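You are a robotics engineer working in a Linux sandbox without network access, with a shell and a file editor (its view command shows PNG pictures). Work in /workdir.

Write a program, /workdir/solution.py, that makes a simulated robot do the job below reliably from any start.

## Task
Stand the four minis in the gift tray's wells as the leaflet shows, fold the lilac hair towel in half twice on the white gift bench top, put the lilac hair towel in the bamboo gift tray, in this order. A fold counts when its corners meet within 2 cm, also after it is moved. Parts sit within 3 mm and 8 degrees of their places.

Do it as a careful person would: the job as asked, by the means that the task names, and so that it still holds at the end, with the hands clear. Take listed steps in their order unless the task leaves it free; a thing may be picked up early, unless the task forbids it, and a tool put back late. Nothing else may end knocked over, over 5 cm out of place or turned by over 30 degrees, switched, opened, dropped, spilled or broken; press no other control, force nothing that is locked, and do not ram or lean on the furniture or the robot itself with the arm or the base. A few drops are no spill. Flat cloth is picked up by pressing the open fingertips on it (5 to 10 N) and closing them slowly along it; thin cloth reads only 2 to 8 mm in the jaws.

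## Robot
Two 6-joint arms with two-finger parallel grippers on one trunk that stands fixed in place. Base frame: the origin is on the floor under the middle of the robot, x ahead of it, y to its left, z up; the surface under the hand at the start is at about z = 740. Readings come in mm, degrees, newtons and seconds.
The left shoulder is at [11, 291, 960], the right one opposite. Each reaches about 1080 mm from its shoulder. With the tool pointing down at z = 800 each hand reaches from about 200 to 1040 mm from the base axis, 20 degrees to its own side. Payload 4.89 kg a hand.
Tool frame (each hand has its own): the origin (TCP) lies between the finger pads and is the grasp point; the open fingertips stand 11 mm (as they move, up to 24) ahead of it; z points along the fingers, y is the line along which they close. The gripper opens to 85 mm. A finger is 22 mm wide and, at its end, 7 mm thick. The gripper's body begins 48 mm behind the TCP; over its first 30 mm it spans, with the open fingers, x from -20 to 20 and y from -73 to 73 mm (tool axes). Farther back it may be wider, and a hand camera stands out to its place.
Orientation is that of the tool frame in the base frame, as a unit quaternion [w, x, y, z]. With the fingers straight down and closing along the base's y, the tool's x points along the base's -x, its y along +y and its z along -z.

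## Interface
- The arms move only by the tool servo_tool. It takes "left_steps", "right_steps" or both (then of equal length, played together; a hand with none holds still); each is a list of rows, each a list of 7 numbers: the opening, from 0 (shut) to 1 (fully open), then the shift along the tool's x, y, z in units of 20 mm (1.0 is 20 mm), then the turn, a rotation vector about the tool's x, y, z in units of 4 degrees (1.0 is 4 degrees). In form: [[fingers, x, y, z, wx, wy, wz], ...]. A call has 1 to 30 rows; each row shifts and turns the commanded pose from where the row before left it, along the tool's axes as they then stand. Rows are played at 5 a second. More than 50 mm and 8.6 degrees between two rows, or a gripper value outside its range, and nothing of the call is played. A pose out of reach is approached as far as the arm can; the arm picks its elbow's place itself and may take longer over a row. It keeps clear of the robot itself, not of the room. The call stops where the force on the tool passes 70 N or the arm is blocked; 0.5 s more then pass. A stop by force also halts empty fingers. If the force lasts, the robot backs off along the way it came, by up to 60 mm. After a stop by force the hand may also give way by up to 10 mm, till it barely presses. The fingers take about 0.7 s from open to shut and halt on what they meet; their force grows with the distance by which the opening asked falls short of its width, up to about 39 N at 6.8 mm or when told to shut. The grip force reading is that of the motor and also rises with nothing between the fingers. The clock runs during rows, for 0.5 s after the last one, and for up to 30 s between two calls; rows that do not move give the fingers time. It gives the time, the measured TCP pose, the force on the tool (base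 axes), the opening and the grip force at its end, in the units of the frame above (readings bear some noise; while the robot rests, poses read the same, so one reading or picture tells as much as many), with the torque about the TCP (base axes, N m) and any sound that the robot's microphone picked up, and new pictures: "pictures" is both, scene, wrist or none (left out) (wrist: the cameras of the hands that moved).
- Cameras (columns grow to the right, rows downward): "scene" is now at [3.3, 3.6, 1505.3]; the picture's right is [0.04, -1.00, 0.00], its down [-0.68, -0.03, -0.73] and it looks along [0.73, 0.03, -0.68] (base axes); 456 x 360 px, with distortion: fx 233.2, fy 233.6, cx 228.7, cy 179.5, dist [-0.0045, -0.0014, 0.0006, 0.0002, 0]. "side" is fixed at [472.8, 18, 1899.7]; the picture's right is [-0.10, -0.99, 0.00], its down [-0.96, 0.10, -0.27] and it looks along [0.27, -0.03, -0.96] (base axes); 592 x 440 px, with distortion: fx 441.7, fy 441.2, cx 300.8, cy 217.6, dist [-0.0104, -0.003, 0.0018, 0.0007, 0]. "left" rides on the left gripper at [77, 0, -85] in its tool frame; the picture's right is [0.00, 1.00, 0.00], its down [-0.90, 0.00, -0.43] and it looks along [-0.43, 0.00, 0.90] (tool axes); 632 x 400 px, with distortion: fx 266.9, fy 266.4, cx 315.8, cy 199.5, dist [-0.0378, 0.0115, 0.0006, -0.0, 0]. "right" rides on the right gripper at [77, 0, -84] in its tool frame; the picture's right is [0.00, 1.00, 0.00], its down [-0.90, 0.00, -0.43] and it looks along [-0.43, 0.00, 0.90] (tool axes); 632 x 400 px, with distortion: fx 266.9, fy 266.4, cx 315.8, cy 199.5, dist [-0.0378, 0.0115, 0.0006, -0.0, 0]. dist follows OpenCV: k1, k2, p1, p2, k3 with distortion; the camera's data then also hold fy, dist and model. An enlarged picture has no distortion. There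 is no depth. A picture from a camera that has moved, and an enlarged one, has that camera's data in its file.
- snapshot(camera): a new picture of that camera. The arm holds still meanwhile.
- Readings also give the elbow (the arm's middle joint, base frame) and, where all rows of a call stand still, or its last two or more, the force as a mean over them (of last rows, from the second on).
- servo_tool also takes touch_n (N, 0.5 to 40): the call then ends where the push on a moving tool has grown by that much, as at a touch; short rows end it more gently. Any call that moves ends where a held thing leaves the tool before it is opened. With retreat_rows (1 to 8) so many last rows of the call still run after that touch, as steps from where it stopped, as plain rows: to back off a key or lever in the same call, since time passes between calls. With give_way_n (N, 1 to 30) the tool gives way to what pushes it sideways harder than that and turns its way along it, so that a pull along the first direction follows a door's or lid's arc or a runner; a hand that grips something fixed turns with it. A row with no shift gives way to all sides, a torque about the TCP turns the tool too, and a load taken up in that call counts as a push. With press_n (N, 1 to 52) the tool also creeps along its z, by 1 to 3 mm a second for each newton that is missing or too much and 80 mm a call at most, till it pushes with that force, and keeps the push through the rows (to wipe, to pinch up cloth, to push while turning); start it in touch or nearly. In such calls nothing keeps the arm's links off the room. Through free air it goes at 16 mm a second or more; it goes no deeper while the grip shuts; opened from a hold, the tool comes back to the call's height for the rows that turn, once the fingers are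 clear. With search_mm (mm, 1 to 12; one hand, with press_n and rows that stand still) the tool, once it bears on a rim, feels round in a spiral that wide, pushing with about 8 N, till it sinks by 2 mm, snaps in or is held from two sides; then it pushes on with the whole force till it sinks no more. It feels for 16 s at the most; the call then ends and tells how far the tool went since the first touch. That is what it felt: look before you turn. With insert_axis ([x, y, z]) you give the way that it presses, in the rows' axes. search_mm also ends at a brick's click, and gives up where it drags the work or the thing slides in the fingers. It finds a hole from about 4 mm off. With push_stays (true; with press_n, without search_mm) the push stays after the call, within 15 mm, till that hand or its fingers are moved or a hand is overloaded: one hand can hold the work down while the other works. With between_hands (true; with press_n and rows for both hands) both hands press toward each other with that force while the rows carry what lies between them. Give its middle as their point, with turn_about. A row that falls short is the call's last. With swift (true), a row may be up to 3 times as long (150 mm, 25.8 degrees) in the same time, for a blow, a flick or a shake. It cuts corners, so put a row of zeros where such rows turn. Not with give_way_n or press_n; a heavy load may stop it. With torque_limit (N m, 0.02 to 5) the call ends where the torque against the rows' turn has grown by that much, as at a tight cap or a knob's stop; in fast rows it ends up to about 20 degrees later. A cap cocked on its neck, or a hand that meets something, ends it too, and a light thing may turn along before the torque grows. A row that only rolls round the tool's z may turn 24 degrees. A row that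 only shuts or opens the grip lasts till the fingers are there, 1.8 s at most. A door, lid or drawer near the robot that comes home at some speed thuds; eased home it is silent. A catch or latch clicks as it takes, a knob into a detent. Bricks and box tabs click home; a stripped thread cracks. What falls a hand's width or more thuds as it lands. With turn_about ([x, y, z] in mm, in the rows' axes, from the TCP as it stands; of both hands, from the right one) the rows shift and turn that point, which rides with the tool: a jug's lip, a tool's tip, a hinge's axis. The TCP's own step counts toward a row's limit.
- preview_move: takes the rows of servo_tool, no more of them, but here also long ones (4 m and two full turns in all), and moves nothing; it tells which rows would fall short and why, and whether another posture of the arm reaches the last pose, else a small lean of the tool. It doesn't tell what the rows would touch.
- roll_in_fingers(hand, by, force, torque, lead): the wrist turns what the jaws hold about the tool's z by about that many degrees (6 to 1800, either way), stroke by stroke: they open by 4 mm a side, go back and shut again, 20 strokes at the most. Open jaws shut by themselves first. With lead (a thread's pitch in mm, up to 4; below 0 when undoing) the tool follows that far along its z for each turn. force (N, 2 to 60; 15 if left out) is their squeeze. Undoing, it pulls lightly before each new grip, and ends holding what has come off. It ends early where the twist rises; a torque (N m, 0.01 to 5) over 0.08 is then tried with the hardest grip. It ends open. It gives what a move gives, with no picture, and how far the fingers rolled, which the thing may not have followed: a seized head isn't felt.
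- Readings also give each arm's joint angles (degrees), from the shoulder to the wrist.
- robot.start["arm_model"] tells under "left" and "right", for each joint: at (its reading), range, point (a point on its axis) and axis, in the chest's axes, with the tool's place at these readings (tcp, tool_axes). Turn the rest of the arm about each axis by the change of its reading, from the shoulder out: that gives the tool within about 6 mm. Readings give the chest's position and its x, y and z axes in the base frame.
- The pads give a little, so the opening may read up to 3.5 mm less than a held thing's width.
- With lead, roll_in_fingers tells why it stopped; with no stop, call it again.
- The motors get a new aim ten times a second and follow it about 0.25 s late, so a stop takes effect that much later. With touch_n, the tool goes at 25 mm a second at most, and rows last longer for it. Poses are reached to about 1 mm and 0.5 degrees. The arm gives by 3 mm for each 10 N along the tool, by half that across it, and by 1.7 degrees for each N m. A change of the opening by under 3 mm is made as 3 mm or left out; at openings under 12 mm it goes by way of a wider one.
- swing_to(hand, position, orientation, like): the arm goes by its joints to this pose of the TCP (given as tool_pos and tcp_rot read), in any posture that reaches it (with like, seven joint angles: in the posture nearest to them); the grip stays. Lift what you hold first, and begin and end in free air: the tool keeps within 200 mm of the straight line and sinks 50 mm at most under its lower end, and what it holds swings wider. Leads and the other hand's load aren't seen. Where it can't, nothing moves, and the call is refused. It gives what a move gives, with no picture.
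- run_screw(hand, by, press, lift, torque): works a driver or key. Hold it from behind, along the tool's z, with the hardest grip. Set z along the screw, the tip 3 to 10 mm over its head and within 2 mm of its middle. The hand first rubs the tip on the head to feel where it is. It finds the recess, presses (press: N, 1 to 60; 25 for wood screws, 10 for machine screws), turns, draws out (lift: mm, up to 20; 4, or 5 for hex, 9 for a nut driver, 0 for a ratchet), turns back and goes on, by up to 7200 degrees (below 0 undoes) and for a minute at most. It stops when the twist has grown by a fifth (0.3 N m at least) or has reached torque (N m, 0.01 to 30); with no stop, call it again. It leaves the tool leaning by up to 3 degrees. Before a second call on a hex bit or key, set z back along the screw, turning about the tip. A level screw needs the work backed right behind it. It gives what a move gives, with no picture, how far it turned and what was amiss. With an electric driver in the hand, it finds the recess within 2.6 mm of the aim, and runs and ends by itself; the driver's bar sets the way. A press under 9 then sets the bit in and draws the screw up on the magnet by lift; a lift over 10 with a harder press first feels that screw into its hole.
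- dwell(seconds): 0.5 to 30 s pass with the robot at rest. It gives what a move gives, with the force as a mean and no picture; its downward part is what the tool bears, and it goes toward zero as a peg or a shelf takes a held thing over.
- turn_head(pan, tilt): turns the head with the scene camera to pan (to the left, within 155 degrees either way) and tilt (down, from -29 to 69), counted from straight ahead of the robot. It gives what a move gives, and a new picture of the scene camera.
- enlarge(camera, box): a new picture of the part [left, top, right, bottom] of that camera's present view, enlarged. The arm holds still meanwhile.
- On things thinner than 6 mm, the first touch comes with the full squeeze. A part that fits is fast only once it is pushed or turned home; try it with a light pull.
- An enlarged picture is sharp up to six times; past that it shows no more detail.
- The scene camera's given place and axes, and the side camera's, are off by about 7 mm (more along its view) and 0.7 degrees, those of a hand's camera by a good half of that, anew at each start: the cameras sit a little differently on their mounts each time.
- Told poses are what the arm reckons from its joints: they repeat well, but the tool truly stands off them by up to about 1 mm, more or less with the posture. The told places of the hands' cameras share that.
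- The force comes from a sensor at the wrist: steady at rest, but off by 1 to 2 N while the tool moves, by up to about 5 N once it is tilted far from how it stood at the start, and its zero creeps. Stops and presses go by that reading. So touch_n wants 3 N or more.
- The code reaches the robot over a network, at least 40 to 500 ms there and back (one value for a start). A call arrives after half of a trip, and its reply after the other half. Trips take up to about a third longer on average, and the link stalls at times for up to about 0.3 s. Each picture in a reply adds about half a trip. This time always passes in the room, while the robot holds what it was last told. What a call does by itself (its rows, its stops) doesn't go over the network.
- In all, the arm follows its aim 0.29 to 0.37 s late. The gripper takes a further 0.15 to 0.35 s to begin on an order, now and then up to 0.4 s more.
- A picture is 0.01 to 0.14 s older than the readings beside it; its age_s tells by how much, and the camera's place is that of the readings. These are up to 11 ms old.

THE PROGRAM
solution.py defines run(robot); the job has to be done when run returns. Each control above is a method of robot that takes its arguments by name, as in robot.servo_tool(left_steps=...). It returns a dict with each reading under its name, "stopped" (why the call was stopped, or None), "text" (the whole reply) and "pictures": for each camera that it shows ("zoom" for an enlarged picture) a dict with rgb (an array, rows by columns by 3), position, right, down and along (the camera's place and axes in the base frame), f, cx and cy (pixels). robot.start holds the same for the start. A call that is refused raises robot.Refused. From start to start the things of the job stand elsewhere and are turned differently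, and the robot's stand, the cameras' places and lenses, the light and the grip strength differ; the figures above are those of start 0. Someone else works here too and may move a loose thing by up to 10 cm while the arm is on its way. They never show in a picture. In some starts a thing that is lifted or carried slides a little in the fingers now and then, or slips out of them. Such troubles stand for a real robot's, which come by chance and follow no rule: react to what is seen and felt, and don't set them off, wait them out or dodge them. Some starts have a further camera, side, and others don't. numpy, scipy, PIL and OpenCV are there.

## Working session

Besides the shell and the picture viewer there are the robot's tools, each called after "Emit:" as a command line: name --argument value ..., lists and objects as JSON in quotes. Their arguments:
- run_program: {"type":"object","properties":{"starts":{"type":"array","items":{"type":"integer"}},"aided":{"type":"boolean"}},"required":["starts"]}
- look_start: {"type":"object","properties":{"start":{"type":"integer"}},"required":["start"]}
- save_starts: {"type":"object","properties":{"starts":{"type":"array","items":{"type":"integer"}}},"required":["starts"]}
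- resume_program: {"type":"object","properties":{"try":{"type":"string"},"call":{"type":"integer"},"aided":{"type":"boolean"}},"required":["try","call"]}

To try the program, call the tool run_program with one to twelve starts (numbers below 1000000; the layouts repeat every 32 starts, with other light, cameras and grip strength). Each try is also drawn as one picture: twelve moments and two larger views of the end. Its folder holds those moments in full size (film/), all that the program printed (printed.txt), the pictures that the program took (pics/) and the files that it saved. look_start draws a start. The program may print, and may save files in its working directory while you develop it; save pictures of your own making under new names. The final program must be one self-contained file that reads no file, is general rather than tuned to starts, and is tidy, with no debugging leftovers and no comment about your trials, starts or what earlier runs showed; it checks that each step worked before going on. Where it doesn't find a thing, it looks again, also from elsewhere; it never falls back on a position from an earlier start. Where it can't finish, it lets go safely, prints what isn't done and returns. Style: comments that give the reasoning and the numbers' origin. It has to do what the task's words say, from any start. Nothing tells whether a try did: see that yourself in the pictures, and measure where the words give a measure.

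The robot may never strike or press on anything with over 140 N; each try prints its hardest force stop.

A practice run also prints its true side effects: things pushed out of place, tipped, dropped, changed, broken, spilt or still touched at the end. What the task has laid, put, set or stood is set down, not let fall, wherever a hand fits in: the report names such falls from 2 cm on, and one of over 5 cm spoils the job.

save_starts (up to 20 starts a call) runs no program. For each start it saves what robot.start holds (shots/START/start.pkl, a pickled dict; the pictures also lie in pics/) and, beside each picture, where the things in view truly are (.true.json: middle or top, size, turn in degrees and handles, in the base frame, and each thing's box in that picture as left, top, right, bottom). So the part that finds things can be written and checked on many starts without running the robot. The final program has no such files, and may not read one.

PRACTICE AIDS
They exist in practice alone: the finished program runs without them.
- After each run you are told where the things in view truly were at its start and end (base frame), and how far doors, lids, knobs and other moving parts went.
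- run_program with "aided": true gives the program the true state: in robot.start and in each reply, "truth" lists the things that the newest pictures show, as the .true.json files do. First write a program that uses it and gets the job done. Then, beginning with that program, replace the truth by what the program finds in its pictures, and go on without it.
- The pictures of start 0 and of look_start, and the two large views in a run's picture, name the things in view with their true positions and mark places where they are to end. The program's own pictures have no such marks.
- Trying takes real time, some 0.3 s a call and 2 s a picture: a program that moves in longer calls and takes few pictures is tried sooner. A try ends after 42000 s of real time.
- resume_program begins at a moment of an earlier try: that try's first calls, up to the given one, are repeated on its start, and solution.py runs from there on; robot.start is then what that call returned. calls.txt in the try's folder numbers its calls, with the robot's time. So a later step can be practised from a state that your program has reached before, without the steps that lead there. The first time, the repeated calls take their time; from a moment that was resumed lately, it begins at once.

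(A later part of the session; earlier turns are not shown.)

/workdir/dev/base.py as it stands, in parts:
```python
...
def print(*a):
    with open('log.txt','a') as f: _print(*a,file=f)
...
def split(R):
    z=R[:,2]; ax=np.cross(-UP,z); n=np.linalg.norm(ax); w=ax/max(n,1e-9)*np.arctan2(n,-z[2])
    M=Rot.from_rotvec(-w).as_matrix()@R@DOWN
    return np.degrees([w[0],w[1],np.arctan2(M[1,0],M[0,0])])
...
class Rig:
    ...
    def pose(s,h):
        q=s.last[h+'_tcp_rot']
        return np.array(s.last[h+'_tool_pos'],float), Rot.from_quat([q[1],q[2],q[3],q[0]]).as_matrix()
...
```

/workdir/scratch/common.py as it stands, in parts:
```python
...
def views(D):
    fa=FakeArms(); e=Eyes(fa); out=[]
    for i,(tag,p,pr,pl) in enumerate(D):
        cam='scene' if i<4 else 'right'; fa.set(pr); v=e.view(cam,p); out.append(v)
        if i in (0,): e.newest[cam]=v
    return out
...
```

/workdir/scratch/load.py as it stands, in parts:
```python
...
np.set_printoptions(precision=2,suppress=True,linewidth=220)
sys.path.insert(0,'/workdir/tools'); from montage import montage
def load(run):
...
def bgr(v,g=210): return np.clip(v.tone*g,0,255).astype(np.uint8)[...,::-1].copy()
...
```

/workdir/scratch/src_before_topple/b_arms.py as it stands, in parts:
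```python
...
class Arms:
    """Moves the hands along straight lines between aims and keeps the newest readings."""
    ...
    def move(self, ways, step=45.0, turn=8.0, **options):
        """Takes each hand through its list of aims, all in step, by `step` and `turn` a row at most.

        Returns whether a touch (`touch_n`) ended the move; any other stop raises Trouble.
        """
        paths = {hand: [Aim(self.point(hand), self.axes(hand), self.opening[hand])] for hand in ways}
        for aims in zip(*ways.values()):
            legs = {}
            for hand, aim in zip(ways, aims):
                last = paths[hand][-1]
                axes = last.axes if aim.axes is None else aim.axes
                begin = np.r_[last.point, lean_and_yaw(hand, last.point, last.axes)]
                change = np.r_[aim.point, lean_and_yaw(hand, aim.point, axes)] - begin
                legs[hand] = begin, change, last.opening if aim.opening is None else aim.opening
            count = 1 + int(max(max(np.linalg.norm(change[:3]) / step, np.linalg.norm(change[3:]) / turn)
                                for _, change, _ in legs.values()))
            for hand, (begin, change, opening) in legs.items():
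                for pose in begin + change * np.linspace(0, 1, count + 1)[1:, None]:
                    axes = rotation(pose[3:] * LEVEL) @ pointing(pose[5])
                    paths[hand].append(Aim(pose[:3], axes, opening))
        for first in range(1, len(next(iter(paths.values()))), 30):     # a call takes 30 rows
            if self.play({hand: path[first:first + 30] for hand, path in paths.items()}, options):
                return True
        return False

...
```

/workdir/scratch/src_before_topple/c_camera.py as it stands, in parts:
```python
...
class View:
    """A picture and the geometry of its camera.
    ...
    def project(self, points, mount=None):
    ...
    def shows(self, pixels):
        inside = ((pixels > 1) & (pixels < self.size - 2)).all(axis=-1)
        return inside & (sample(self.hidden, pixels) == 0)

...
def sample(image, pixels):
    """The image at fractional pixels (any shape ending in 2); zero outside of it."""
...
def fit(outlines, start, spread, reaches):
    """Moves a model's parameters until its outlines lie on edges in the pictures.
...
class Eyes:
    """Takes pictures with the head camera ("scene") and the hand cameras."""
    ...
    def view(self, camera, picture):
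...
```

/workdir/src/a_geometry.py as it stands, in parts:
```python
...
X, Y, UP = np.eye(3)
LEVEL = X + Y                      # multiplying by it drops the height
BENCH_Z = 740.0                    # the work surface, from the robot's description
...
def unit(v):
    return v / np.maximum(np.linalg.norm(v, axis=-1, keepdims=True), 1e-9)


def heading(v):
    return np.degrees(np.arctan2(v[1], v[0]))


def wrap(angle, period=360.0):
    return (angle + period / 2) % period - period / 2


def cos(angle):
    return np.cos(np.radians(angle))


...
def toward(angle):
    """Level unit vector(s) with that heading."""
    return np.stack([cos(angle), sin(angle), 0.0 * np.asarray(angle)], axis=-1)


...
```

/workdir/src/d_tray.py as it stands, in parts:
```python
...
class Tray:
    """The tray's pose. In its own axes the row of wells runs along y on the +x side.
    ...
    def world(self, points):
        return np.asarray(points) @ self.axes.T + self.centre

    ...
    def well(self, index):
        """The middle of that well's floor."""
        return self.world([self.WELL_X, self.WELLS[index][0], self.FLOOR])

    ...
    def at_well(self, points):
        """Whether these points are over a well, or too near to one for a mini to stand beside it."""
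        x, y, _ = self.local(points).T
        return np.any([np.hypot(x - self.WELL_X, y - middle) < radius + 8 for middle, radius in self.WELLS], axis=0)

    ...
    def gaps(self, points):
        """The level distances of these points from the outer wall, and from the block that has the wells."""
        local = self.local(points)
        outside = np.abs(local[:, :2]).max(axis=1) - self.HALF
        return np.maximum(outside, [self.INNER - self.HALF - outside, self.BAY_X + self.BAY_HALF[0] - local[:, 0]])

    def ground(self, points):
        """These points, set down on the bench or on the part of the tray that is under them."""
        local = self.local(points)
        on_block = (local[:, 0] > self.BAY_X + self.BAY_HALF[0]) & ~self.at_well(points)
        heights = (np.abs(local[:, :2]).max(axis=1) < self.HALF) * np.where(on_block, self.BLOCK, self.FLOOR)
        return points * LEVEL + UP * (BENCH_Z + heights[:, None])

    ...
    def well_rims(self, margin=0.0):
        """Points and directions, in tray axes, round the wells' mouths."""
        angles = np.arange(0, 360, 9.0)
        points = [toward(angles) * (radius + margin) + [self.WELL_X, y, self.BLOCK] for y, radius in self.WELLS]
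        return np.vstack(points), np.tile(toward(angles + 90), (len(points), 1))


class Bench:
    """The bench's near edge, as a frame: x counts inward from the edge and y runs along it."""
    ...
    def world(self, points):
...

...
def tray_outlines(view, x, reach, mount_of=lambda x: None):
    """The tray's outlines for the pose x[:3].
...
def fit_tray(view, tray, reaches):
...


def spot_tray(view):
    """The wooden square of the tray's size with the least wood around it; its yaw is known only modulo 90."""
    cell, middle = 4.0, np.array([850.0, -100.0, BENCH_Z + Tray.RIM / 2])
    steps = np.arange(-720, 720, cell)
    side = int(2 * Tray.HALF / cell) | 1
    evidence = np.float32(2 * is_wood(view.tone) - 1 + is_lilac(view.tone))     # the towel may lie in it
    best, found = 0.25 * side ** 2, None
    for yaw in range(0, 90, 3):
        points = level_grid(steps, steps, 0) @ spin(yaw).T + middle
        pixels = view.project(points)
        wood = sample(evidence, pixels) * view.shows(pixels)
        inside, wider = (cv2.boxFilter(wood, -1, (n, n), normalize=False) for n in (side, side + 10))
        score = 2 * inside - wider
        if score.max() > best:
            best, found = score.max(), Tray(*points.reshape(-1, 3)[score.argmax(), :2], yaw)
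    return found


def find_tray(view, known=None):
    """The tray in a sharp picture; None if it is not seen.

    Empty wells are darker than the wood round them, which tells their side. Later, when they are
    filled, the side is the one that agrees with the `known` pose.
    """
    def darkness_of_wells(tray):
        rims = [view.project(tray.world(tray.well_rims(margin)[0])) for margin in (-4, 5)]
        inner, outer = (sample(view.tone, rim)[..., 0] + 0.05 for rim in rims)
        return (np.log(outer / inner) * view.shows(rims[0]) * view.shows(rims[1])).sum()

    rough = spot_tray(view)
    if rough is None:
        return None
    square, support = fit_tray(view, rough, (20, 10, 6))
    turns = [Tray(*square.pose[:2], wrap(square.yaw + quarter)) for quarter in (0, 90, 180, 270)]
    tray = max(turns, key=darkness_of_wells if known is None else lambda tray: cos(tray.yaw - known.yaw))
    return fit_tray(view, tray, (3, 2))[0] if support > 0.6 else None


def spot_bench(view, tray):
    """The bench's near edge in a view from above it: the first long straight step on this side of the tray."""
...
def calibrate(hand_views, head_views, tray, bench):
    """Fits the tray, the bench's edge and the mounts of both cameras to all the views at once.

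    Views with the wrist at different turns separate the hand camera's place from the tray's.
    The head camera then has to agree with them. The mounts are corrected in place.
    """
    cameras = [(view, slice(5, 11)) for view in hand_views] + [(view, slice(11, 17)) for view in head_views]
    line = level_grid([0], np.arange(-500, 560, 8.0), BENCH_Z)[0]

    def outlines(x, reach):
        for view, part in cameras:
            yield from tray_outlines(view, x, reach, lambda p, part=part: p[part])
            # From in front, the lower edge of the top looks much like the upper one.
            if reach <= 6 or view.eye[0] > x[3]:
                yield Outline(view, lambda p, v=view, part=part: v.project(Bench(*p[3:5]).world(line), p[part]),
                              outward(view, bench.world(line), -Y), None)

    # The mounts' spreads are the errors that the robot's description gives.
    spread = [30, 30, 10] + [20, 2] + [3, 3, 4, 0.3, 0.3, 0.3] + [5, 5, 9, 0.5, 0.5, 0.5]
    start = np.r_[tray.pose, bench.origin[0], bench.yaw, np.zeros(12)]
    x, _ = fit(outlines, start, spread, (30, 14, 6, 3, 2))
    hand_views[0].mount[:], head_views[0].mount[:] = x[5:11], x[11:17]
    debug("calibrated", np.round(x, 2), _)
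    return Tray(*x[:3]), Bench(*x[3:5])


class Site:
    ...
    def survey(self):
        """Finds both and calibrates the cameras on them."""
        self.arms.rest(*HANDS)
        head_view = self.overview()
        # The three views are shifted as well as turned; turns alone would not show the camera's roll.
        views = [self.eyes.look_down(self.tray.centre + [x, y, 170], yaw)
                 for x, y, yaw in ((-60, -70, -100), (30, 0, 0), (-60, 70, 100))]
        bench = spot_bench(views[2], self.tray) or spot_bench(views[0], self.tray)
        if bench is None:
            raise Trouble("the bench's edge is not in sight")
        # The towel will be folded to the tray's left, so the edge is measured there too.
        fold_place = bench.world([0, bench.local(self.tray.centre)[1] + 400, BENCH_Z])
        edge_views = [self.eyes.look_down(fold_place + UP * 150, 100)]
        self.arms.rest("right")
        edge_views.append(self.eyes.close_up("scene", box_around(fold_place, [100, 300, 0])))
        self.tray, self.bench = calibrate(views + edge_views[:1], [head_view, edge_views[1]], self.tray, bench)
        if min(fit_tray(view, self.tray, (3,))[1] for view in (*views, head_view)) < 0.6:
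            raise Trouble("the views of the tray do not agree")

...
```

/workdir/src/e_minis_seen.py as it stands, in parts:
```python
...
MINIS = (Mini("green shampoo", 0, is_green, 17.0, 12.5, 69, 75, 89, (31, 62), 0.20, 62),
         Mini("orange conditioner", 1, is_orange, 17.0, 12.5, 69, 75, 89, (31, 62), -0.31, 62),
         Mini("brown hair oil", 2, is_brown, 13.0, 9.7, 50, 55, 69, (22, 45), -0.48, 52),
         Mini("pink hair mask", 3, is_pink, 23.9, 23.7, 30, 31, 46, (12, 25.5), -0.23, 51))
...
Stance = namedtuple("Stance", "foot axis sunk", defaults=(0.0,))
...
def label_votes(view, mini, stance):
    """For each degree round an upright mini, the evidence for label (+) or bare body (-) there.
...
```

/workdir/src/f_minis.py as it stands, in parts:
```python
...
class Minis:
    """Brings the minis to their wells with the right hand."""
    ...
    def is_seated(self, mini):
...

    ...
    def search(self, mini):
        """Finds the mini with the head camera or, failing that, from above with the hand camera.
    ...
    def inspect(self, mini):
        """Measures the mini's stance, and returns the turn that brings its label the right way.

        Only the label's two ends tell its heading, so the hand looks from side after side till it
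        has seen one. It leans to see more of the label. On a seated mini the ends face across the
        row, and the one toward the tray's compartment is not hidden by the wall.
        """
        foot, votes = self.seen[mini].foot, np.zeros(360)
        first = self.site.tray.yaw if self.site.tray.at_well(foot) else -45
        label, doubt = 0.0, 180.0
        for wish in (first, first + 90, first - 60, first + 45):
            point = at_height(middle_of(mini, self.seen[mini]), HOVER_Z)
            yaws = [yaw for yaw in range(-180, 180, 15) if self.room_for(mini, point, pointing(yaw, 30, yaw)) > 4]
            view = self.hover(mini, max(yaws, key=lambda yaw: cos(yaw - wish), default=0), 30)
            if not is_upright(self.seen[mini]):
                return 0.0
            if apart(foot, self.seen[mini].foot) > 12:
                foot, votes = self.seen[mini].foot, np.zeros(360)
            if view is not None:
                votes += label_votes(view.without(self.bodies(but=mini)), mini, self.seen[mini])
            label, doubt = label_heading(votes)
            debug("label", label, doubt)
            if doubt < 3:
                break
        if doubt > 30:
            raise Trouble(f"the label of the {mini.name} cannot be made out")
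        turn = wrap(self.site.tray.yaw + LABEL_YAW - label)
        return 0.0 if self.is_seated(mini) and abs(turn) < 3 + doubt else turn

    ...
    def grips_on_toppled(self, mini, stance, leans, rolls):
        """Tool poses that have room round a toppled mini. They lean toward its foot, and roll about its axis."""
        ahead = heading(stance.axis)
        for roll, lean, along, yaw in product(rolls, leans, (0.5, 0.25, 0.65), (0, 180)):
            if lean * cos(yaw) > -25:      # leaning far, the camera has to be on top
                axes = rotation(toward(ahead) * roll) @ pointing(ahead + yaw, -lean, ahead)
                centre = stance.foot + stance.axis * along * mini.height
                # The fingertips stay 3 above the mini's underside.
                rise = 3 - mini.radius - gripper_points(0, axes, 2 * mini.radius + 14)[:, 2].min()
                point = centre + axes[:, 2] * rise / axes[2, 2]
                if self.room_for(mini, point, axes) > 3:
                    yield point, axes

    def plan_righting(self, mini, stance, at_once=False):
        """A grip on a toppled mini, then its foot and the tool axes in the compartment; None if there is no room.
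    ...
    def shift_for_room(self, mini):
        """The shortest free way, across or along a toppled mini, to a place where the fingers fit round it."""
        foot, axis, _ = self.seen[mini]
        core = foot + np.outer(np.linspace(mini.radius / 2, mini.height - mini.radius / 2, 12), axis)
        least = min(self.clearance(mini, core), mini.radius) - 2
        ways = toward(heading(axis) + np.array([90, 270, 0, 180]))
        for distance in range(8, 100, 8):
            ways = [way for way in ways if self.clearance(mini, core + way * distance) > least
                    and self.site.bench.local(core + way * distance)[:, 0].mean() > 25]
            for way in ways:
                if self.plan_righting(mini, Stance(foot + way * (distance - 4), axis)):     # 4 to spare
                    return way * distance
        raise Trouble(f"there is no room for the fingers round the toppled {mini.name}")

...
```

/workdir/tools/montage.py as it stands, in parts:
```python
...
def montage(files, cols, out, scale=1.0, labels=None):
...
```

View /workdir/scratch/m.png

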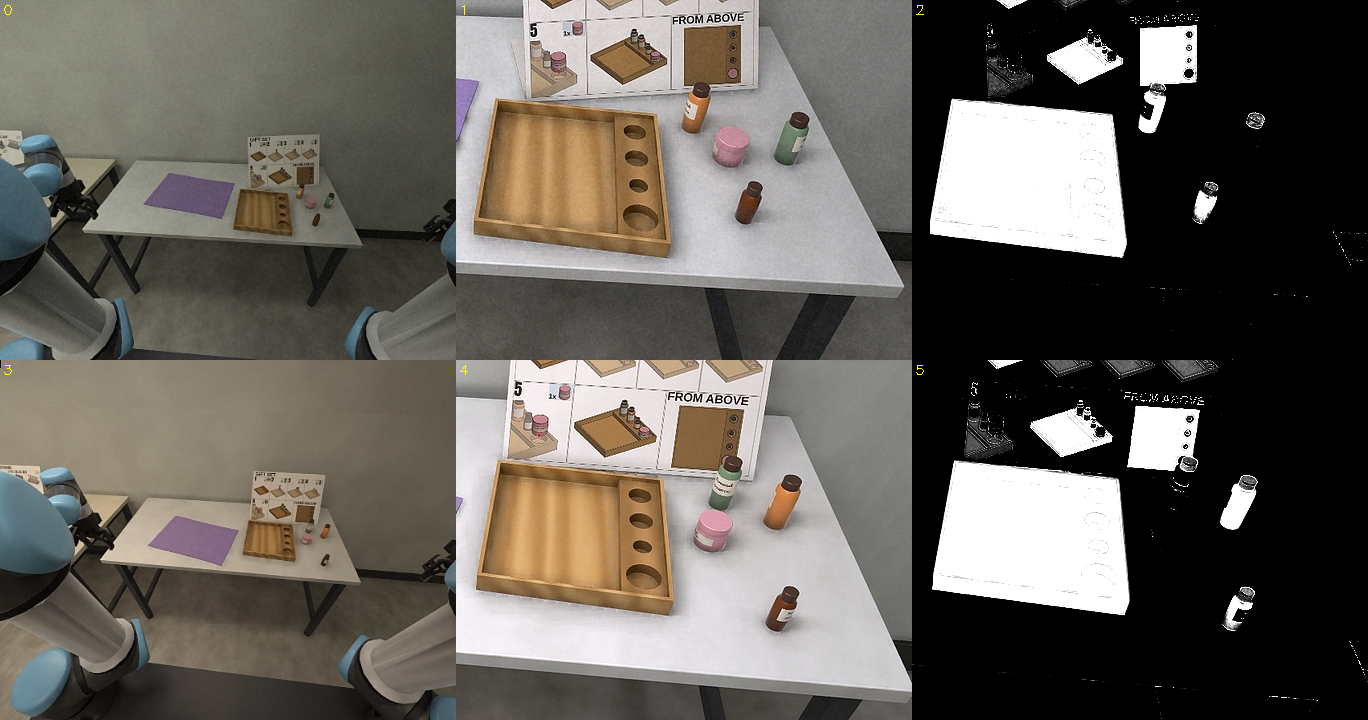

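```bash
cd /workdir && cat > scratch/t37.py <<'E'
exec(open('/workdir/scratch/load.py').read())
import re,os
from multiprocessing import Pool
def one(d):
    out=[]
    try: M=pickle.load(open(d+'/meta.pkl','rb'))
    except Exception: return out
    F=[f for f in sorted(glob.glob(d+'/pics/*.png')) if not f.split('/')[-1].startswith('000_')]
    K=[l.split()[3] for l in open(d+'/calls.txt') if l.split()[3] in ('snapshot','enlarge','turn_head')]
    F=[f for f,k in zip(F[::-1],K[::-1]) if k!='turn_head'][::-1]; F=F[len(F)-len(M):]
    I=[i for i,f in enumerate(F) if 'zoom' in f]
    mk=lambda i: View(dict(M[i]['picture'],rgb=cv2.imread(F[i])[...,::-1]),M[i]['mount'],M[i]['white'])
    if not I: return out
    same=[i for i in I if abs(M[i]['picture']['f']/M[I[0]]['picture']['f']-1)<.04 and abs(M[i]['picture']['cx']-M[I[0]]['picture']['cx'])<20]
    for i in sorted({same[0],same[-1]}):
        v=mk(i); r=spot_tray(v)
        if r is None: out.append((d[14:],i+1,99,99,0,0)); continue
        sq,s=fit_tray(v,r,REACH); t,_=fit_tray(v,r,(40,30,20,10,6,6))
        out.append((d[14:],i+1,*(r.pose-t.pose)[:2].round(),round(s,2),i==same[0]))
    return out
REACH=eval(sys.argv[1])
R=sum(Pool(2).map(one,[d for d in sorted(glob.glob('/workdir/runs/*')) if int(d[14:17]) in (15,16,17,18,21,23,24,25,26,32)]),[])
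A=np.array([r[2:5] for r in R],float); print(len(R),'min',A.min(0),'med',np.median(A,0),'max',A.max(0))
for r in sorted(R,key=lambda r:r[4])[:7]: print(*r)
E
python3 scratch/t37.py "(20,10,6)"; python3 - <<'E'
import sys; sys.path.insert(0,'/workdir/tools'); from sub import sub
sub('d_tray.py','''    """The wooden square of the tray's size with the least wood around it; its yaw is known only modulo 90."""
    cell, middle = 4.0, np.array([850.0, -100.0, BENCH_Z + Tray.RIM / 2])
''','''    """The wooden square of the tray's size with the least wood around it; its yaw is known only modulo 90.

    The walls lengthen its silhouette, so a place counts only if it looks wooden at the rim's height too.
    """
    cell, middle = 4.0, np.array([850.0, -100.0, BENCH_Z])
''')
sub('d_tray.py','''        pixels = view.project(points)
        wood = sample(evidence, pixels) * view.shows(pixels)
''','''        wood = np.minimum(*(sample(evidence, pixels) * view.shows(pixels)
                            for pixels in (view.project(points), view.project(points + UP * Tray.RIM))))
''')
sub('d_tray.py','fit_tray(view, rough, (20, 10, 6))','fit_tray(view, rough, (30, 20, 10, 6))')
E
python3 scratch/t37.py "(30,20,10,6)"
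```

```text
132 min [-22.   -53.     0.51] med [-14.    -1.     0.98] max [19.  5.  1.]
032_start5293 2 -14.0 -3.0 0.51 True
032_start5329 2 -17.0 -3.0 0.54 True
021_start515 43 -14.0 2.0 0.75 False
026_start4035 101 -15.0 4.0 0.76 False
032_start5154 102 -16.0 4.0 0.76 False
024_start1379 88 -16.0 -47.0 0.84 False
017_start66 74 -16.0 3.0 0.91 False
132 min [ -7.   -52.     0.51] med [-2.   -1.    0.98] max [5. 4. 1.]
032_start5293 2 -7.0 -2.0 0.51 True
032_start5329 2 -5.0 -4.0 0.53 True
021_start515 43 -2.0 2.0 0.75 False
026_start4035 101 -0.0 -48.0 0.76 False
032_start5154 102 0.0 4.0 0.76 False
024_start1379 88 -3.0 2.0 0.9 False
017_start66 74 -4.0 3.0 0.91 False
```

```bash
cd /workdir && for s in 5121 5154 5188 5222 5257 5363; do echo "== $s"; grep -E "STAGE|TRUE|TROUBLE|set upright|stroke|seen" runs/032_start$s/log.txt | awk '/STAGE/{printf "\n%s %s %s", $2,$5,($6=="hair"?$8:$7); next} /TRUE/{sub(/.*TRUE/,""); printf " TRUE%s\n   ",$0; n=1; next} /seen/{if(n){sub(/.*seen [a-z ]*/,""); printf "%s",$0}; n=0; next} {sub(/^[^]]*\]/,""); printf " |%s", substr($0,1,32)}'; echo; done | tr -s ' ' | cut -c1-330
```

```text
== 5121

p10 green rim TRUE [909.0, -169.0, 763.0] 12.0 90 [15.5 93. 23. ]
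 [ 919. -212.4 763. ] [-0.2 1. 0. ] | set upright 23.0 False | set upright 50.0 True
p28 orange beside TRUE [856.0, -304.0, 757.0] -105.0 90 [157.7 64.2 17. ]
 [ 774.2 -276.3 801.1] [ 0.8 -0.3 -0.5] | stroke [ -6.1 -23.2 0. ] 3 | set upright 0.0 False | set upright 50.0 True
p54 brown rim TRUE [745.0, -311.0, 753.0] -10.0 90 [183.9 -44. 13. ]
 [ 734.2 -342.7 753. ] [0.3 0.9 0. ] | set upright 50.0 True
p69 pink rim TRUE [715.0, -316.0, 764.0] 167.0 90 [194.1 -73. 24. ]
 [ 711.1 -338.5 763.9] [0.2 1. 0. ] | set upright 0.0 False | set upright 50.0 True | TROUBLE servo_tool was refused: | set upright 0.0 False | set upright 50.0 True | TROUBLE servo_tool was refused: | set upright 50.0 True | TROUBLE servo_tool was refused:
== 5154

p10 green rim TRUE [794.0, -486.0, 784.0] 63.0 0 [ 88.8 162.1 44. ]
 [ 794.4 -486.8 740. ] 
p23 orange block TRUE [783.0, -356.0, 790.0] -102.0 0 [98.4 31.5 50. ]
 [ 784. -356.8 746. ] 
p34 brown block TRUE [808.0, -298.0, 798.0] 174.0 0 [ 72.7 -26.2 58. ]
 [ 829.4 -306. 746. ] | TROUBLE the label of the brown | TROUBLE the label of the brown | TROUBLE the label of the brown 
p63 pink block TRUE [774.0, -307.0, 788.0] 92.0 89 [106.6 -17.7 48. ]
 [ 780.7 -306.2 785.6] [-0.9 0.2 0.4] | TROUBLE there is no room for th | TROUBLE there is no room for th | TROUBLE the pink hair mask is n
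== 5188

p10 green block TRUE [866.0, -212.0, 772.0] -62.0 109 [38.1 62.5 32. ]
 [ 858.4 -251. 796.8] [ 0. 0.9 -0.4] | set upright 20.0 False | set upright 50.0 True
p29 orange rim TRUE [788.0, -376.0, 757.0] -179.0 90 [200.4 -18.9 17. ]
 [ 787.5 -332. 757. ] [ 0. -1. 0.] | set upright 50.0 True
p45 brown rim TRUE [746.0, -249.0, 13.0] 92.0 90 [ 72.6 -58.3 -727. ]
 | TROUBLE the brown hair oil is n | TROUBLE the brown hair oil is n | TROUBLE the brown hair oil is n[ 884.9 -467.7 740. ] 
p71 pink rim TRUE [736.0, -391.0, 763.0] 172.0 180 [214.3 -71.3 23. ]
 [ 736.2 -391.4 740. ] | TROUBLE the pink hair mask does | TROUBLE the pink hair mask does | TROUBLE the pink hair mask does
== 5222

p10 green rim TRUE [683.0, -283.0, 816.0] -5.0 0 [ 108.8 -132.7 76. ]
 [ 692. -287.4 764. ] | TROUBLE the label of the green | TROUBLE the label of the green | TROUBLE the label of the green 
p79 orange rim TRUE [873.0, -210.0, 770.0] -61.0 106 [25.4 53. 30. ]
 [ 870.1 -250.6 791.3] [-0.1 0.9 -0.3] | set upright 20.0 False | set upright 50.0 True
p96 brown block TRUE [787.0, -367.0, 753.0] 177.0 90 [187. -24.3 13. ]
 [ 783.2 -400.4 753. ] [-0.1 1. 0. ] | set upright 50.0 True
p115 pink rim TRUE [694.0, -343.0, 764.0] 0.0 90 [ 168.3 -118.5 24. ]
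 [ 694.6 -321.4 763.9] [ 0. -1. 0.] | set upright 50.0 True
== 5257

p10 green block TRUE [769.0, -460.0, 757.0] 151.0 90 [209.7 -72.1 17. ]
 [ 790.7 -421.5 757. ] [-0.5 -0.9 0. ] | set upright 50.0 True
p26 orange beside TRUE [849.0, -353.0, 781.0] -97.0 90 [103.8 9.6 41. ]
 [ 764.9 -327.9 818.7] [ 0.9 -0.3 -0.4] | set upright 12.0 False | set upright 50.0 True
p50 brown rim TRUE [828.0, -428.0, 753.0] 1.0 90 [178.4 -12.4 13. ]
 [ 828.2 -394.4 753. ] [ 0. -1. 0.] | set upright 50.0 True
p66 pink block TRUE [751.0, -449.0, 764.0] 1.0 90 [198.3 -89.9 24. ]
 [ 743.4 -436.1 740. ] | set upright 50.0 True
== 5363

p10 green rim TRUE [895.0, -289.0, 763.0] 159.0 90 [10.5 78.4 23. ]
 [ 819.5 -303.9 811.4] [ 0.8 -0.2 -0.6] | set upright 0.0 False | set upright 50.0 True
p29 orange block TRUE [834.0, -488.0, 757.0] -2.0 90 [211.6 24.3 17. ]
 [ 779.1 -428.1 803.6] [ 0.7 -0.5 -0.6] | set upright 50.0 True
p45 brown beside TRUE [758.0, -384.0, 753.0] 84.0 90 [153.4 -49.5 13. ]
 [ 715. -353.2 814.3] [ 0.7 -0.4 -0.6] | stroke [ -2. -23.9 0. ] 3 | set upright 0.0 False | set upright 50.0 True | TROUBLE servo_tool was refused: | set upright 50.0 True | TROUBLE servo_tool was refused: | set upright 50.0 True | TROUBLE servo_tool was refused:
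p74 pink block TRUE [729.0, -326.0, 777.0] -54.0 63 [ 99. -84.6 37. ]
 [ 723.6 -345. 766.9] [0.3 0.8 0.5] | stroke [10.5 30.2 0. ] 1 | stroke [12.6 29.4 0. ] 1 | stroke [20.7 43.3 0. ] 1 | stroke [11.7 20.9 0. ] 1 | TROUBLE there is no room for th | TROUBLE there is no room for th | TROUBLE there is no room for th
```

```bash
cd /workdir && cat > scratch/t36.py <<'E'
exec(open('/workdir/scratch/load.py').read())
for r in ('032_start5293','032_start5329','032_start5257'):
    v=load(r)[2]; z=spot_tray(v)
    print([round(fit_tray(v,z,R)[1],2) for R in ((30,20),(30,20,14),(30,20,10),(30,20,10,6))])
    x,s=fit(lambda x,reach: tray_outlines(v,x,reach,lambda p:np.r_[0,0,p[3],0,0,0]),np.r_[z.pose,0],[20,20,10,30],(30,20,10,6,3)); print(r,x,s)
E
python3 scratch/t36.py; grep -h calibrated runs/*/log.txt | sed 's/.*calibrated \[//; s/\]//' | awk '{printf "%s ", $14}' | tr ' ' '\n' | sort -n | awk '{a[NR]=$1} END{print a[1],a[2],a[3],a[4],"...",a[NR-3],a[NR-2],a[NR-1],a[NR],NR}'
```

```text
[1.0, 1.0, 1.0, 0.51]
032_start5293 [ 744.37 -114.71   85.42  -31.96] 1.0
[1.0, 1.0, 1.0, 0.53]
032_start5329 [ 817.02 -134.22   85.79  -28.06] 0.9921875
[1.0, 1.0, 1.0, 1.0]
032_start5257 [ 840.9  -265.51    1.48    6.74] 0.9140625
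-18.6 -18.6 -14.1 -13.2 ... 11.4 14.4 16.62 16.9 76
```

```bash
cd /workdir && python3 - <<'E'
import sys; sys.path.insert(0,'/workdir/tools'); from sub import sub
sub('d_tray.py','''    square, support = fit_tray(view, rough, (30, 20, 10, 6))
''','''    # A camera that is not calibrated yet may show it several percent too large, so the support is judged loosely.
    square, support = fit_tray(view, rough, (30, 20, 14))
''')
sub('d_tray.py','fit_tray(view, tray, (3, 2))[0] if support','fit_tray(view, tray, (6, 3, 2))[0] if support')
sub('d_tray.py','''        bench = spot_bench(views[2], self.tray) or''','''        self.tray = find_tray(views[1]) or self.tray       # from so near, the camera's errors count for less
        bench = spot_bench(views[2], self.tray) or''')
sub('d_tray.py','[5, 5, 9, 0.5, 0.5, 0.5]','[6, 6, 15, 0.6, 0.6, 0.6]')
sub('d_tray.py','fit(outlines, start, spread, (30, 14, 6, 3, 2))','fit(outlines, start, spread, (40, 25, 14, 6, 3, 2))')
E
cat > scratch/t38.py <<'E'
exec(open('/workdir/scratch/load.py').read())
import re
from multiprocessing import Pool
def one(d):
    try: M=pickle.load(open(d+'/meta.pkl','rb')); c=np.array([float(x) for x in re.search(r' p7 t\d+\] calibrated \[(.*?)\]',open(d+'/log.txt').read()).group(1).split()])
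    except Exception: return []
    F=[f for f in sorted(glob.glob(d+'/pics/*.png')) if not f.split('/')[-1].startswith('000_')][:7]
    mo={'scene':np.zeros(6),'right':np.zeros(6)}; V=[]
    for m,f in zip(M,F):
        a=Arms.__new__(Arms); a.readings=m['readings']; e=Eyes(a); e.mounts=mo; e.newest[m['camera']]=type('W',(),dict(white=m['white']))
        V.append(e.view(m['camera'],dict(m['picture'],rgb=cv2.imread(f)[...,::-1])))
    h=find_tray(V[1]); t=find_tray(V[3])
    if t is None or h is None: print('none',d); return []
    b=spot_bench(V[4],t) or spot_bench(V[2],t); T,B=calibrate(V[2:6],[V[1],V[6]],t,b)
    e=lambda t: np.r_[t.pose[:2]-c[:2],wrap(t.yaw-c[2])]
    return [np.r_[e(h),e(t),e(T),B.origin[0]-c[3],B.yaw-c[4],e(find_tray(V[1],T)),min(fit_tray(v,T,(3,))[1] for v in V[1:5])]]
A=np.array(sum(Pool(2).map(one,[d for d in sorted(glob.glob('/workdir/runs/*')) if int(d[14:17]) in (17,18,21,23,24,25,26,32)]),[]))
print(len(A),' head xyyaw | hand | calibrated | bench | head after | support'); print(A.min(0)); print(A.max(0))
E
python3 scratch/t38.py
cat > scratch/t35.py <<'E'
exec(open('/workdir/scratch/load.py').read())
ims=[]
for r,ps in (('032_start5154',(37,39,62)),('032_start5222',(13,16,60)),('032_start5188',(74,)),('032_start5363',(78,))):
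    V=load(r); ims+=[bgr(V[p]) for p in ps]
montage(ims,3,'/workdir/scratch/m.png',.7)
E
python3 scratch/t35.py; for s in 5154:brown 5222:green; do grep -E "seen ${s#*:}" runs/032_start${s%:*}/log.txt | sed -n '3,9p;16,19p' | cut -c1-90; done; grep -A12 "TRUE .736" runs/032_start5188/log.txt | cut -c1-80
```

```text
none /workdir/runs/025_start2289
59  head xyyaw | hand | calibrated | bench | head after | support
[-25.92 -20.42  -1.01  -7.95  -8.29  -3.73  -0.16  -0.1   -0.09  -0.04  -0.09   0.34  -0.13  -0.16   0.85]
[34.86 15.33  1.06  5.54  8.93 90.48  0.06  0.14 89.99  0.15  0.06  1.13  0.15 89.96  1.  ]
[c99 p38 t223] seen brown hair oil [ 829.4 -306.   746. ] 
[c101 p39 t232] seen brown hair oil [ 808.  -298.1  764. ] 
[c103 p40 t238] seen brown hair oil [ 808.  -297.7  764. ] 
[c105 p41 t245] seen brown hair oil [ 803.1 -308.5  802.9] [-0.  -0.7 -0.7]
[c109 p43 t255] seen brown hair oil [ 829.5 -306.   746. ] 
[c111 p44 t262] seen brown hair oil [ 808.1 -297.7  764. ] 
[c115 p46 t269] seen brown hair oil [ 829.6 -306.   746. ] 
[c133 p55 t318] seen brown hair oil [ 807.9 -297.9  764. ] 
[c135 p56 t324] seen brown hair oil [ 808.  -297.6  764. ] 
[c137 p57 t331] seen brown hair oil [ 809.3 -289.7  800.9] [-0.1 -0.8 -0.7]
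[c141 p59 t341] seen brown hair oil [ 829.6 -306.   746. ] 
[c28 p14 t50] seen green shampoo [ 692.  -287.4  764. ] 
[c30 p15 t57] seen green shampoo [ 693.6 -292.   764. ] 
[c36 p18 t76] seen green shampoo [ 692.1 -287.5  764. ] 
[c42 p21 t94] seen green shampoo [ 692.1 -287.5  764. ] 
[c48 p24 t113] seen green shampoo [ 692.1 -287.5  764. ] 
[c50 p26 t113] seen green shampoo [ 692.1 -287.5  764. ] 
[c56 p29 t133] seen green shampoo [ 692.1 -287.4  764. ] 
[c84 p43 t218] seen green shampoo [ 682.6 -284.1  806.1] [ 0.7  0.6 -0.3]
[c88 p45 t229] seen green shampoo [ 692.1 -287.5  764. ] 
[c90 p46 t235] seen green shampoo [ 687.4 -278.4  781.9] [-0.5 -0.8 -0.3]
[c94 p48 t246] seen green shampoo [ 692.1 -287.6  764. ] 
[c192 p73 t453] TRUE [736.0, -391.0, 763.0] 172.0 180 [214.3 -71.3  23. ]
[c194 p75 t453] seen pink hair mask [ 736.2 -391.4  740. ] 
[c196 p76 t462] seen pink hair mask [ 736.1 -390.7  740. ] 
[c196 p76 t462] label -45.5 29.5
[c198 p77 t467] seen pink hair mask [ 735.6 -390.8  740. ] 
[c198 p77 t467] label 6.5 9.5
[c200 p78 t473] seen pink hair mask [ 735.8 -391.   740. ] 
[c200 p78 t473] label -12.5 6.5
[c202 p79 t479] seen pink hair mask [ 736.1 -390.7  740. ] 
[c202 p79 t479] label -13.0 9.0
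[c202 p79 t479] plan -165.79154598009532 -0.0 0 16
[c204 p80 t484] seen pink hair mask [ 734.8 -390.8  740. ] 
[c210 p82 t500] slide [0 0] 0.66 0.28
```

View /workdir/scratch/m.png

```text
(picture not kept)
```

```bash
cd /workdir && python3 - <<'E'
import sys; sys.path.insert(0,'/workdir/tools'); from sub import sub
sub('d_tray.py','''        self.tray = find_tray(views[1]) or self.tray       # from so near, the camera's errors count for less
''','')
sub('d_tray.py','''        return points * LEVEL + UP * (BENCH_Z + heights[:, None])''','''        heights[self.gaps(points)[0] < 0] = self.RIM
        return points * LEVEL + UP * (BENCH_Z + heights[:, None])''')
sub('b_arms.py','''            count = 1 + int(max(max(np.linalg.norm(change[:3]) / step, np.linalg.norm(change[3:]) / turn)
                                for _, change, _ in legs.values()))
''','''            shift, lean, yaw = (max(np.linalg.norm(change[part]) for _, change, _ in legs.values())
                                for part in (slice(3), slice(3, 5), 5))
            # The axes of lean and yaw are 60 degrees apart at the least, which bounds the two turns' sum.
            count = 1 + int(max(shift / step, np.sqrt(lean ** 2 + lean * yaw + yaw ** 2) / turn))
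''')
sub('f_minis.py','''        if doubt > 30:
''','''        if doubt > 30 and self.is_seated(mini):        # elsewhere a guess will do; it is read again in the well
''')
sub('f_minis.py','''        for roll, lean, along, yaw in product(rolls, leans, (0.5, 0.25, 0.65), (0, 180)):
''','''        # The fingertips reach to 3 above the mini's underside or, failing that, just past its axis.
        for depth, roll, lean, along, yaw in product((mini.radius - 3, 7), rolls, leans, (0.5, 0.25, 0.65), (0, 180)):
''')
sub('f_minis.py','''                # The fingertips stay 3 above the mini's underside.
                rise = 3 - mini.radius - gripper_points''','''                rise = -depth - gripper_points''')
sub('f_minis.py','''            if lean * cos(yaw) > -25:      # leaning far, the camera has to be on top
''','''            if lean * cos(yaw) > -25 and depth > 0.8 * abs(roll):      # the camera on top, both pads past the axis
''')
sub('f_minis.py','''        ways = toward(heading(axis) + np.array([90, 270, 0, 180]))
''','''        caught = self.site.tray.at_well(core[core[:, 2].argmin()])      # it would drag the tray along
        ways = [] if caught else toward(heading(axis) + np.array([90, 270, 0, 180]))
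''')
E
python3 - <<'E'
s=open('/workdir/scratch/t38.py').read()
s=s.replace("t=find_tray(V[3])","t=h").replace("for v in V[1:5])]]","for v in V[1:5]),*dk]]").replace("    b=spot_bench","    dk=dark(V[1],h); b=spot_bench")
s=s.replace("def one(d):",'''def dark(view,h):
    sq=fit_tray(view,spot_tray(view),(30,20,14))[0]; o=[]
    for q in (0,90,180,270):
        tray=Tray(*sq.pose[:2],sq.yaw+q); rims=[view.project(tray.world(tray.well_rims(m)[0])) for m in (-4,5)]
        i,u=(sample(view.tone,r)[...,0]+.05 for r in rims); o.append(np.log(u/i).sum())
    o=sorted(o); return o[-1],o[-1]-o[-2]
for r in ('032_start5293','032_start5329'):
    v=load(r)[2]; h=find_tray(v); print(h.pose,dark(v,h))
def one(d):''')
open('/workdir/scratch/t38.py','w').write(s)
E
python3 scratch/t38.py; python3 scratch/t33.py; cat > scratch/t39.py <<'E'
exec(open('/workdir/scratch/load.py').read())
for tray,b,st in ((Tray(880,-323,-179),650,Stance(np.array([780.7,-306.2,785.6]),unit(np.array([-.9,.2,.4])))),(Tray(816,-275,-92),600,Stance(np.array([723.6,-345,766.9]),unit(np.array([.3,.8,.5]))))):
    M=Minis(None,None,type('S',(),dict(tray=tray,bench=Bench(b,0))))
    for o in MINIS[:2+(b==600)]: M.seen[o]=Stance(tray.well(o.well),UP)
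    M.seen[MINIS[3]]=st; p=M.plan_righting(MINIS[3],st); print(p and (p[0],p[1][:,2],p[2]))
E
python3 scratch/t39.py; grep -A200 "TRUE .736" runs/032_start5188/log.txt | grep -E "lowered|searched|plan|tray" | awk '/tray/{k=$0; sub(/.*\] \[/,"",k); split(k,a," "); if((a[2]-p)^2<4) next; p=a[2]} 1' | cut -c1-80 | head -20
```

```text
[ 751.86 -107.48  -95.03] (np.float32(76.02488), np.float32(71.79011))
[ 816.9  -125.98  -94.48] (np.float32(64.089355), np.float32(60.8292))
60  head xyyaw | hand | calibrated | bench | head after | support
[-25.92 -20.42  -1.01 -25.92 -20.42  -1.01  -0.16  -0.1   -0.09  -0.05  -0.09   0.26  -0.13  -0.16   0.85  71.1   68.8 ]
[ 34.86  15.33   1.06  34.86  15.33   1.06   0.04   0.05   0.06   0.15   0.04   0.74   0.15   0.11   1.   110.12 105.62]
['drag', 16] 1
['drag', 8] 1
['lay'] 83
['roll', 16] 5
['roll', 24] 2
['roll', 8] 4
['stand'] 84
(array([ 753.96, -300.26,  797.41]), array([ 0.33, -0.07, -0.94]), array([ 923.84, -341.85,  769.9 ]))
(array([ 732.72, -320.67,  782.31]), array([-0.17, -0.46, -0.87]), array([ 817.1 , -243.52,  746.  ]))
[c202 p79 t479] plan -165.79154598009532 -0.0 0 16
[c210 p82 t500] tray [0. 0. 0.] [ 802.7 -175.2  -88.8] 0.9
[c213 p82 t507] lowered [ 0.2 -0.2  0.1] [0.6, 0.2, 1.0]
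[c223 p86 t531] plan -97.70686304845836 -0.0 0 4
[c230 p87 t552] lowered [-0.2  1.1  0.3] [0.2, 0.6, 0.1]
[c240 p91 t577] plan -82.29313966867304 -0.0 0 2
[c247 p92 t596] lowered [-0.7  1.   0.1] [0.2, 0.8, 0.5]
[c257 p96 t620] plan -82.09641490021991 -0.0 0 2
[c264 p97 t639] lowered [-1.2  1.6 -0.1] [-0.2, 0.7, 3.1]
[c268 p98 t644] tray [0.  1.2 0. ] [ 801.8 -173.1  -89.2] 0.95
[c274 p101 t661] plan -81.26405730522518 -0.0 0 2
[c281 p102 t679] lowered [-1.   0.8  0.1] [-0.2, 0.9, 0.9]
[c291 p106 t703] plan -82.96621938563948 -0.0 0 2
[c298 p107 t722] lowered [-0.7  1.   0.1] [0.0, 0.5, 0.3]
[c308 p111 t742] tray [0. 0. 0.] [ 802.1 -171.1  -89.9] 0.9
[c312 p113 t755] plan -87.89593950652329 -30.0 0 5
[c319 p114 t772] lowered [-0.9  1.4  0.2] [0.1, 0.4, 0.7]
[c329 p118 t795] plan -89.0439127375356 -30.0 0 5
[c336 p119 t813] lowered [-0.5  1.6  0.4] [0.0, 0.5, 0.6]
[c346 p123 t840] tray [0.  1.2 0. ] [ 802.4 -169.   -90.5] 0.9
```

```bash
cd /workdir && cat > scratch/t40.py <<'E'
exec(open('/workdir/scratch/load.py').read())
import re
R=[]
for d in [d for d in sorted(glob.glob('/workdir/runs/*')) if int(d[14:17]) in (21,23,24,25,26,32)]:
    L=open(d+'/log.txt').read(); M=pickle.load(open(d+'/meta.pkl','rb'))
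    F=[f for f in sorted(glob.glob(d+'/pics/*.png')) if not f.split('/')[-1].startswith('000_')]
    K=[l.split()[3] for l in open(d+'/calls.txt') if l.split()[3] in ('snapshot','enlarge','turn_head')]
    F=[f for f,k in zip(F[::-1],K[::-1]) if k!='turn_head'][::-1]; F=F[len(F)-len(M):]
    for p,name,foot in re.findall(r' p(\d+) t\d+\] seen (\w+) [a-z ]*\[(.*?)\] \n.*label',L):
        m=M[int(p)-1]
        if m['camera']!='right': continue
        mini=[x for x in MINIS if x.name.startswith(name)][0]
        a=Arms.__new__(Arms); a.readings=m['readings']; e=Eyes(a); e.mounts['right']=m['mount']; e.newest['right']=type('W',(),dict(white=m['white']))
        v=e.view('right',dict(m['picture'],rgb=cv2.imread(F[int(p)-1])[...,::-1])); st=Stance(np.array(foot.split(),float),UP)
        up=label_votes(v,mini,st).clip(0).sum(); dn=label_votes(v,mini._replace(label=mini.height-np.flip(mini.label)),st).clip(0).sum()
        if name=='pink': R.append((d[14:],int(p),round(up),round(dn)))
fl=[r for r in R if r[0].endswith('5188') and r[1]>73]; ok=[r for r in R if r not in fl]
print('flipped',[r[2:] for r in fl][:16]); print(len(ok),sorted(ok,key=lambda r:-r[3])[:5])
E
python3 scratch/t40.py
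```

```text
flipped [(0, 9), (0, 88), (0, 0), (0, 53), (0, 92), (0, 52), (0, 68), (0, 90), (0, 29), (0, 0), (0, 86), (0, 2), (0, 0), (0, 34), (0, 20), (0, 0)]
113 [('021_start137', 38, 34, 0), ('021_start3212', 35, 34, 0), ('021_start3212', 40, 22, 0), ('021_start401', 34, 12, 0), ('021_start515', 35, 0, 0)]
```

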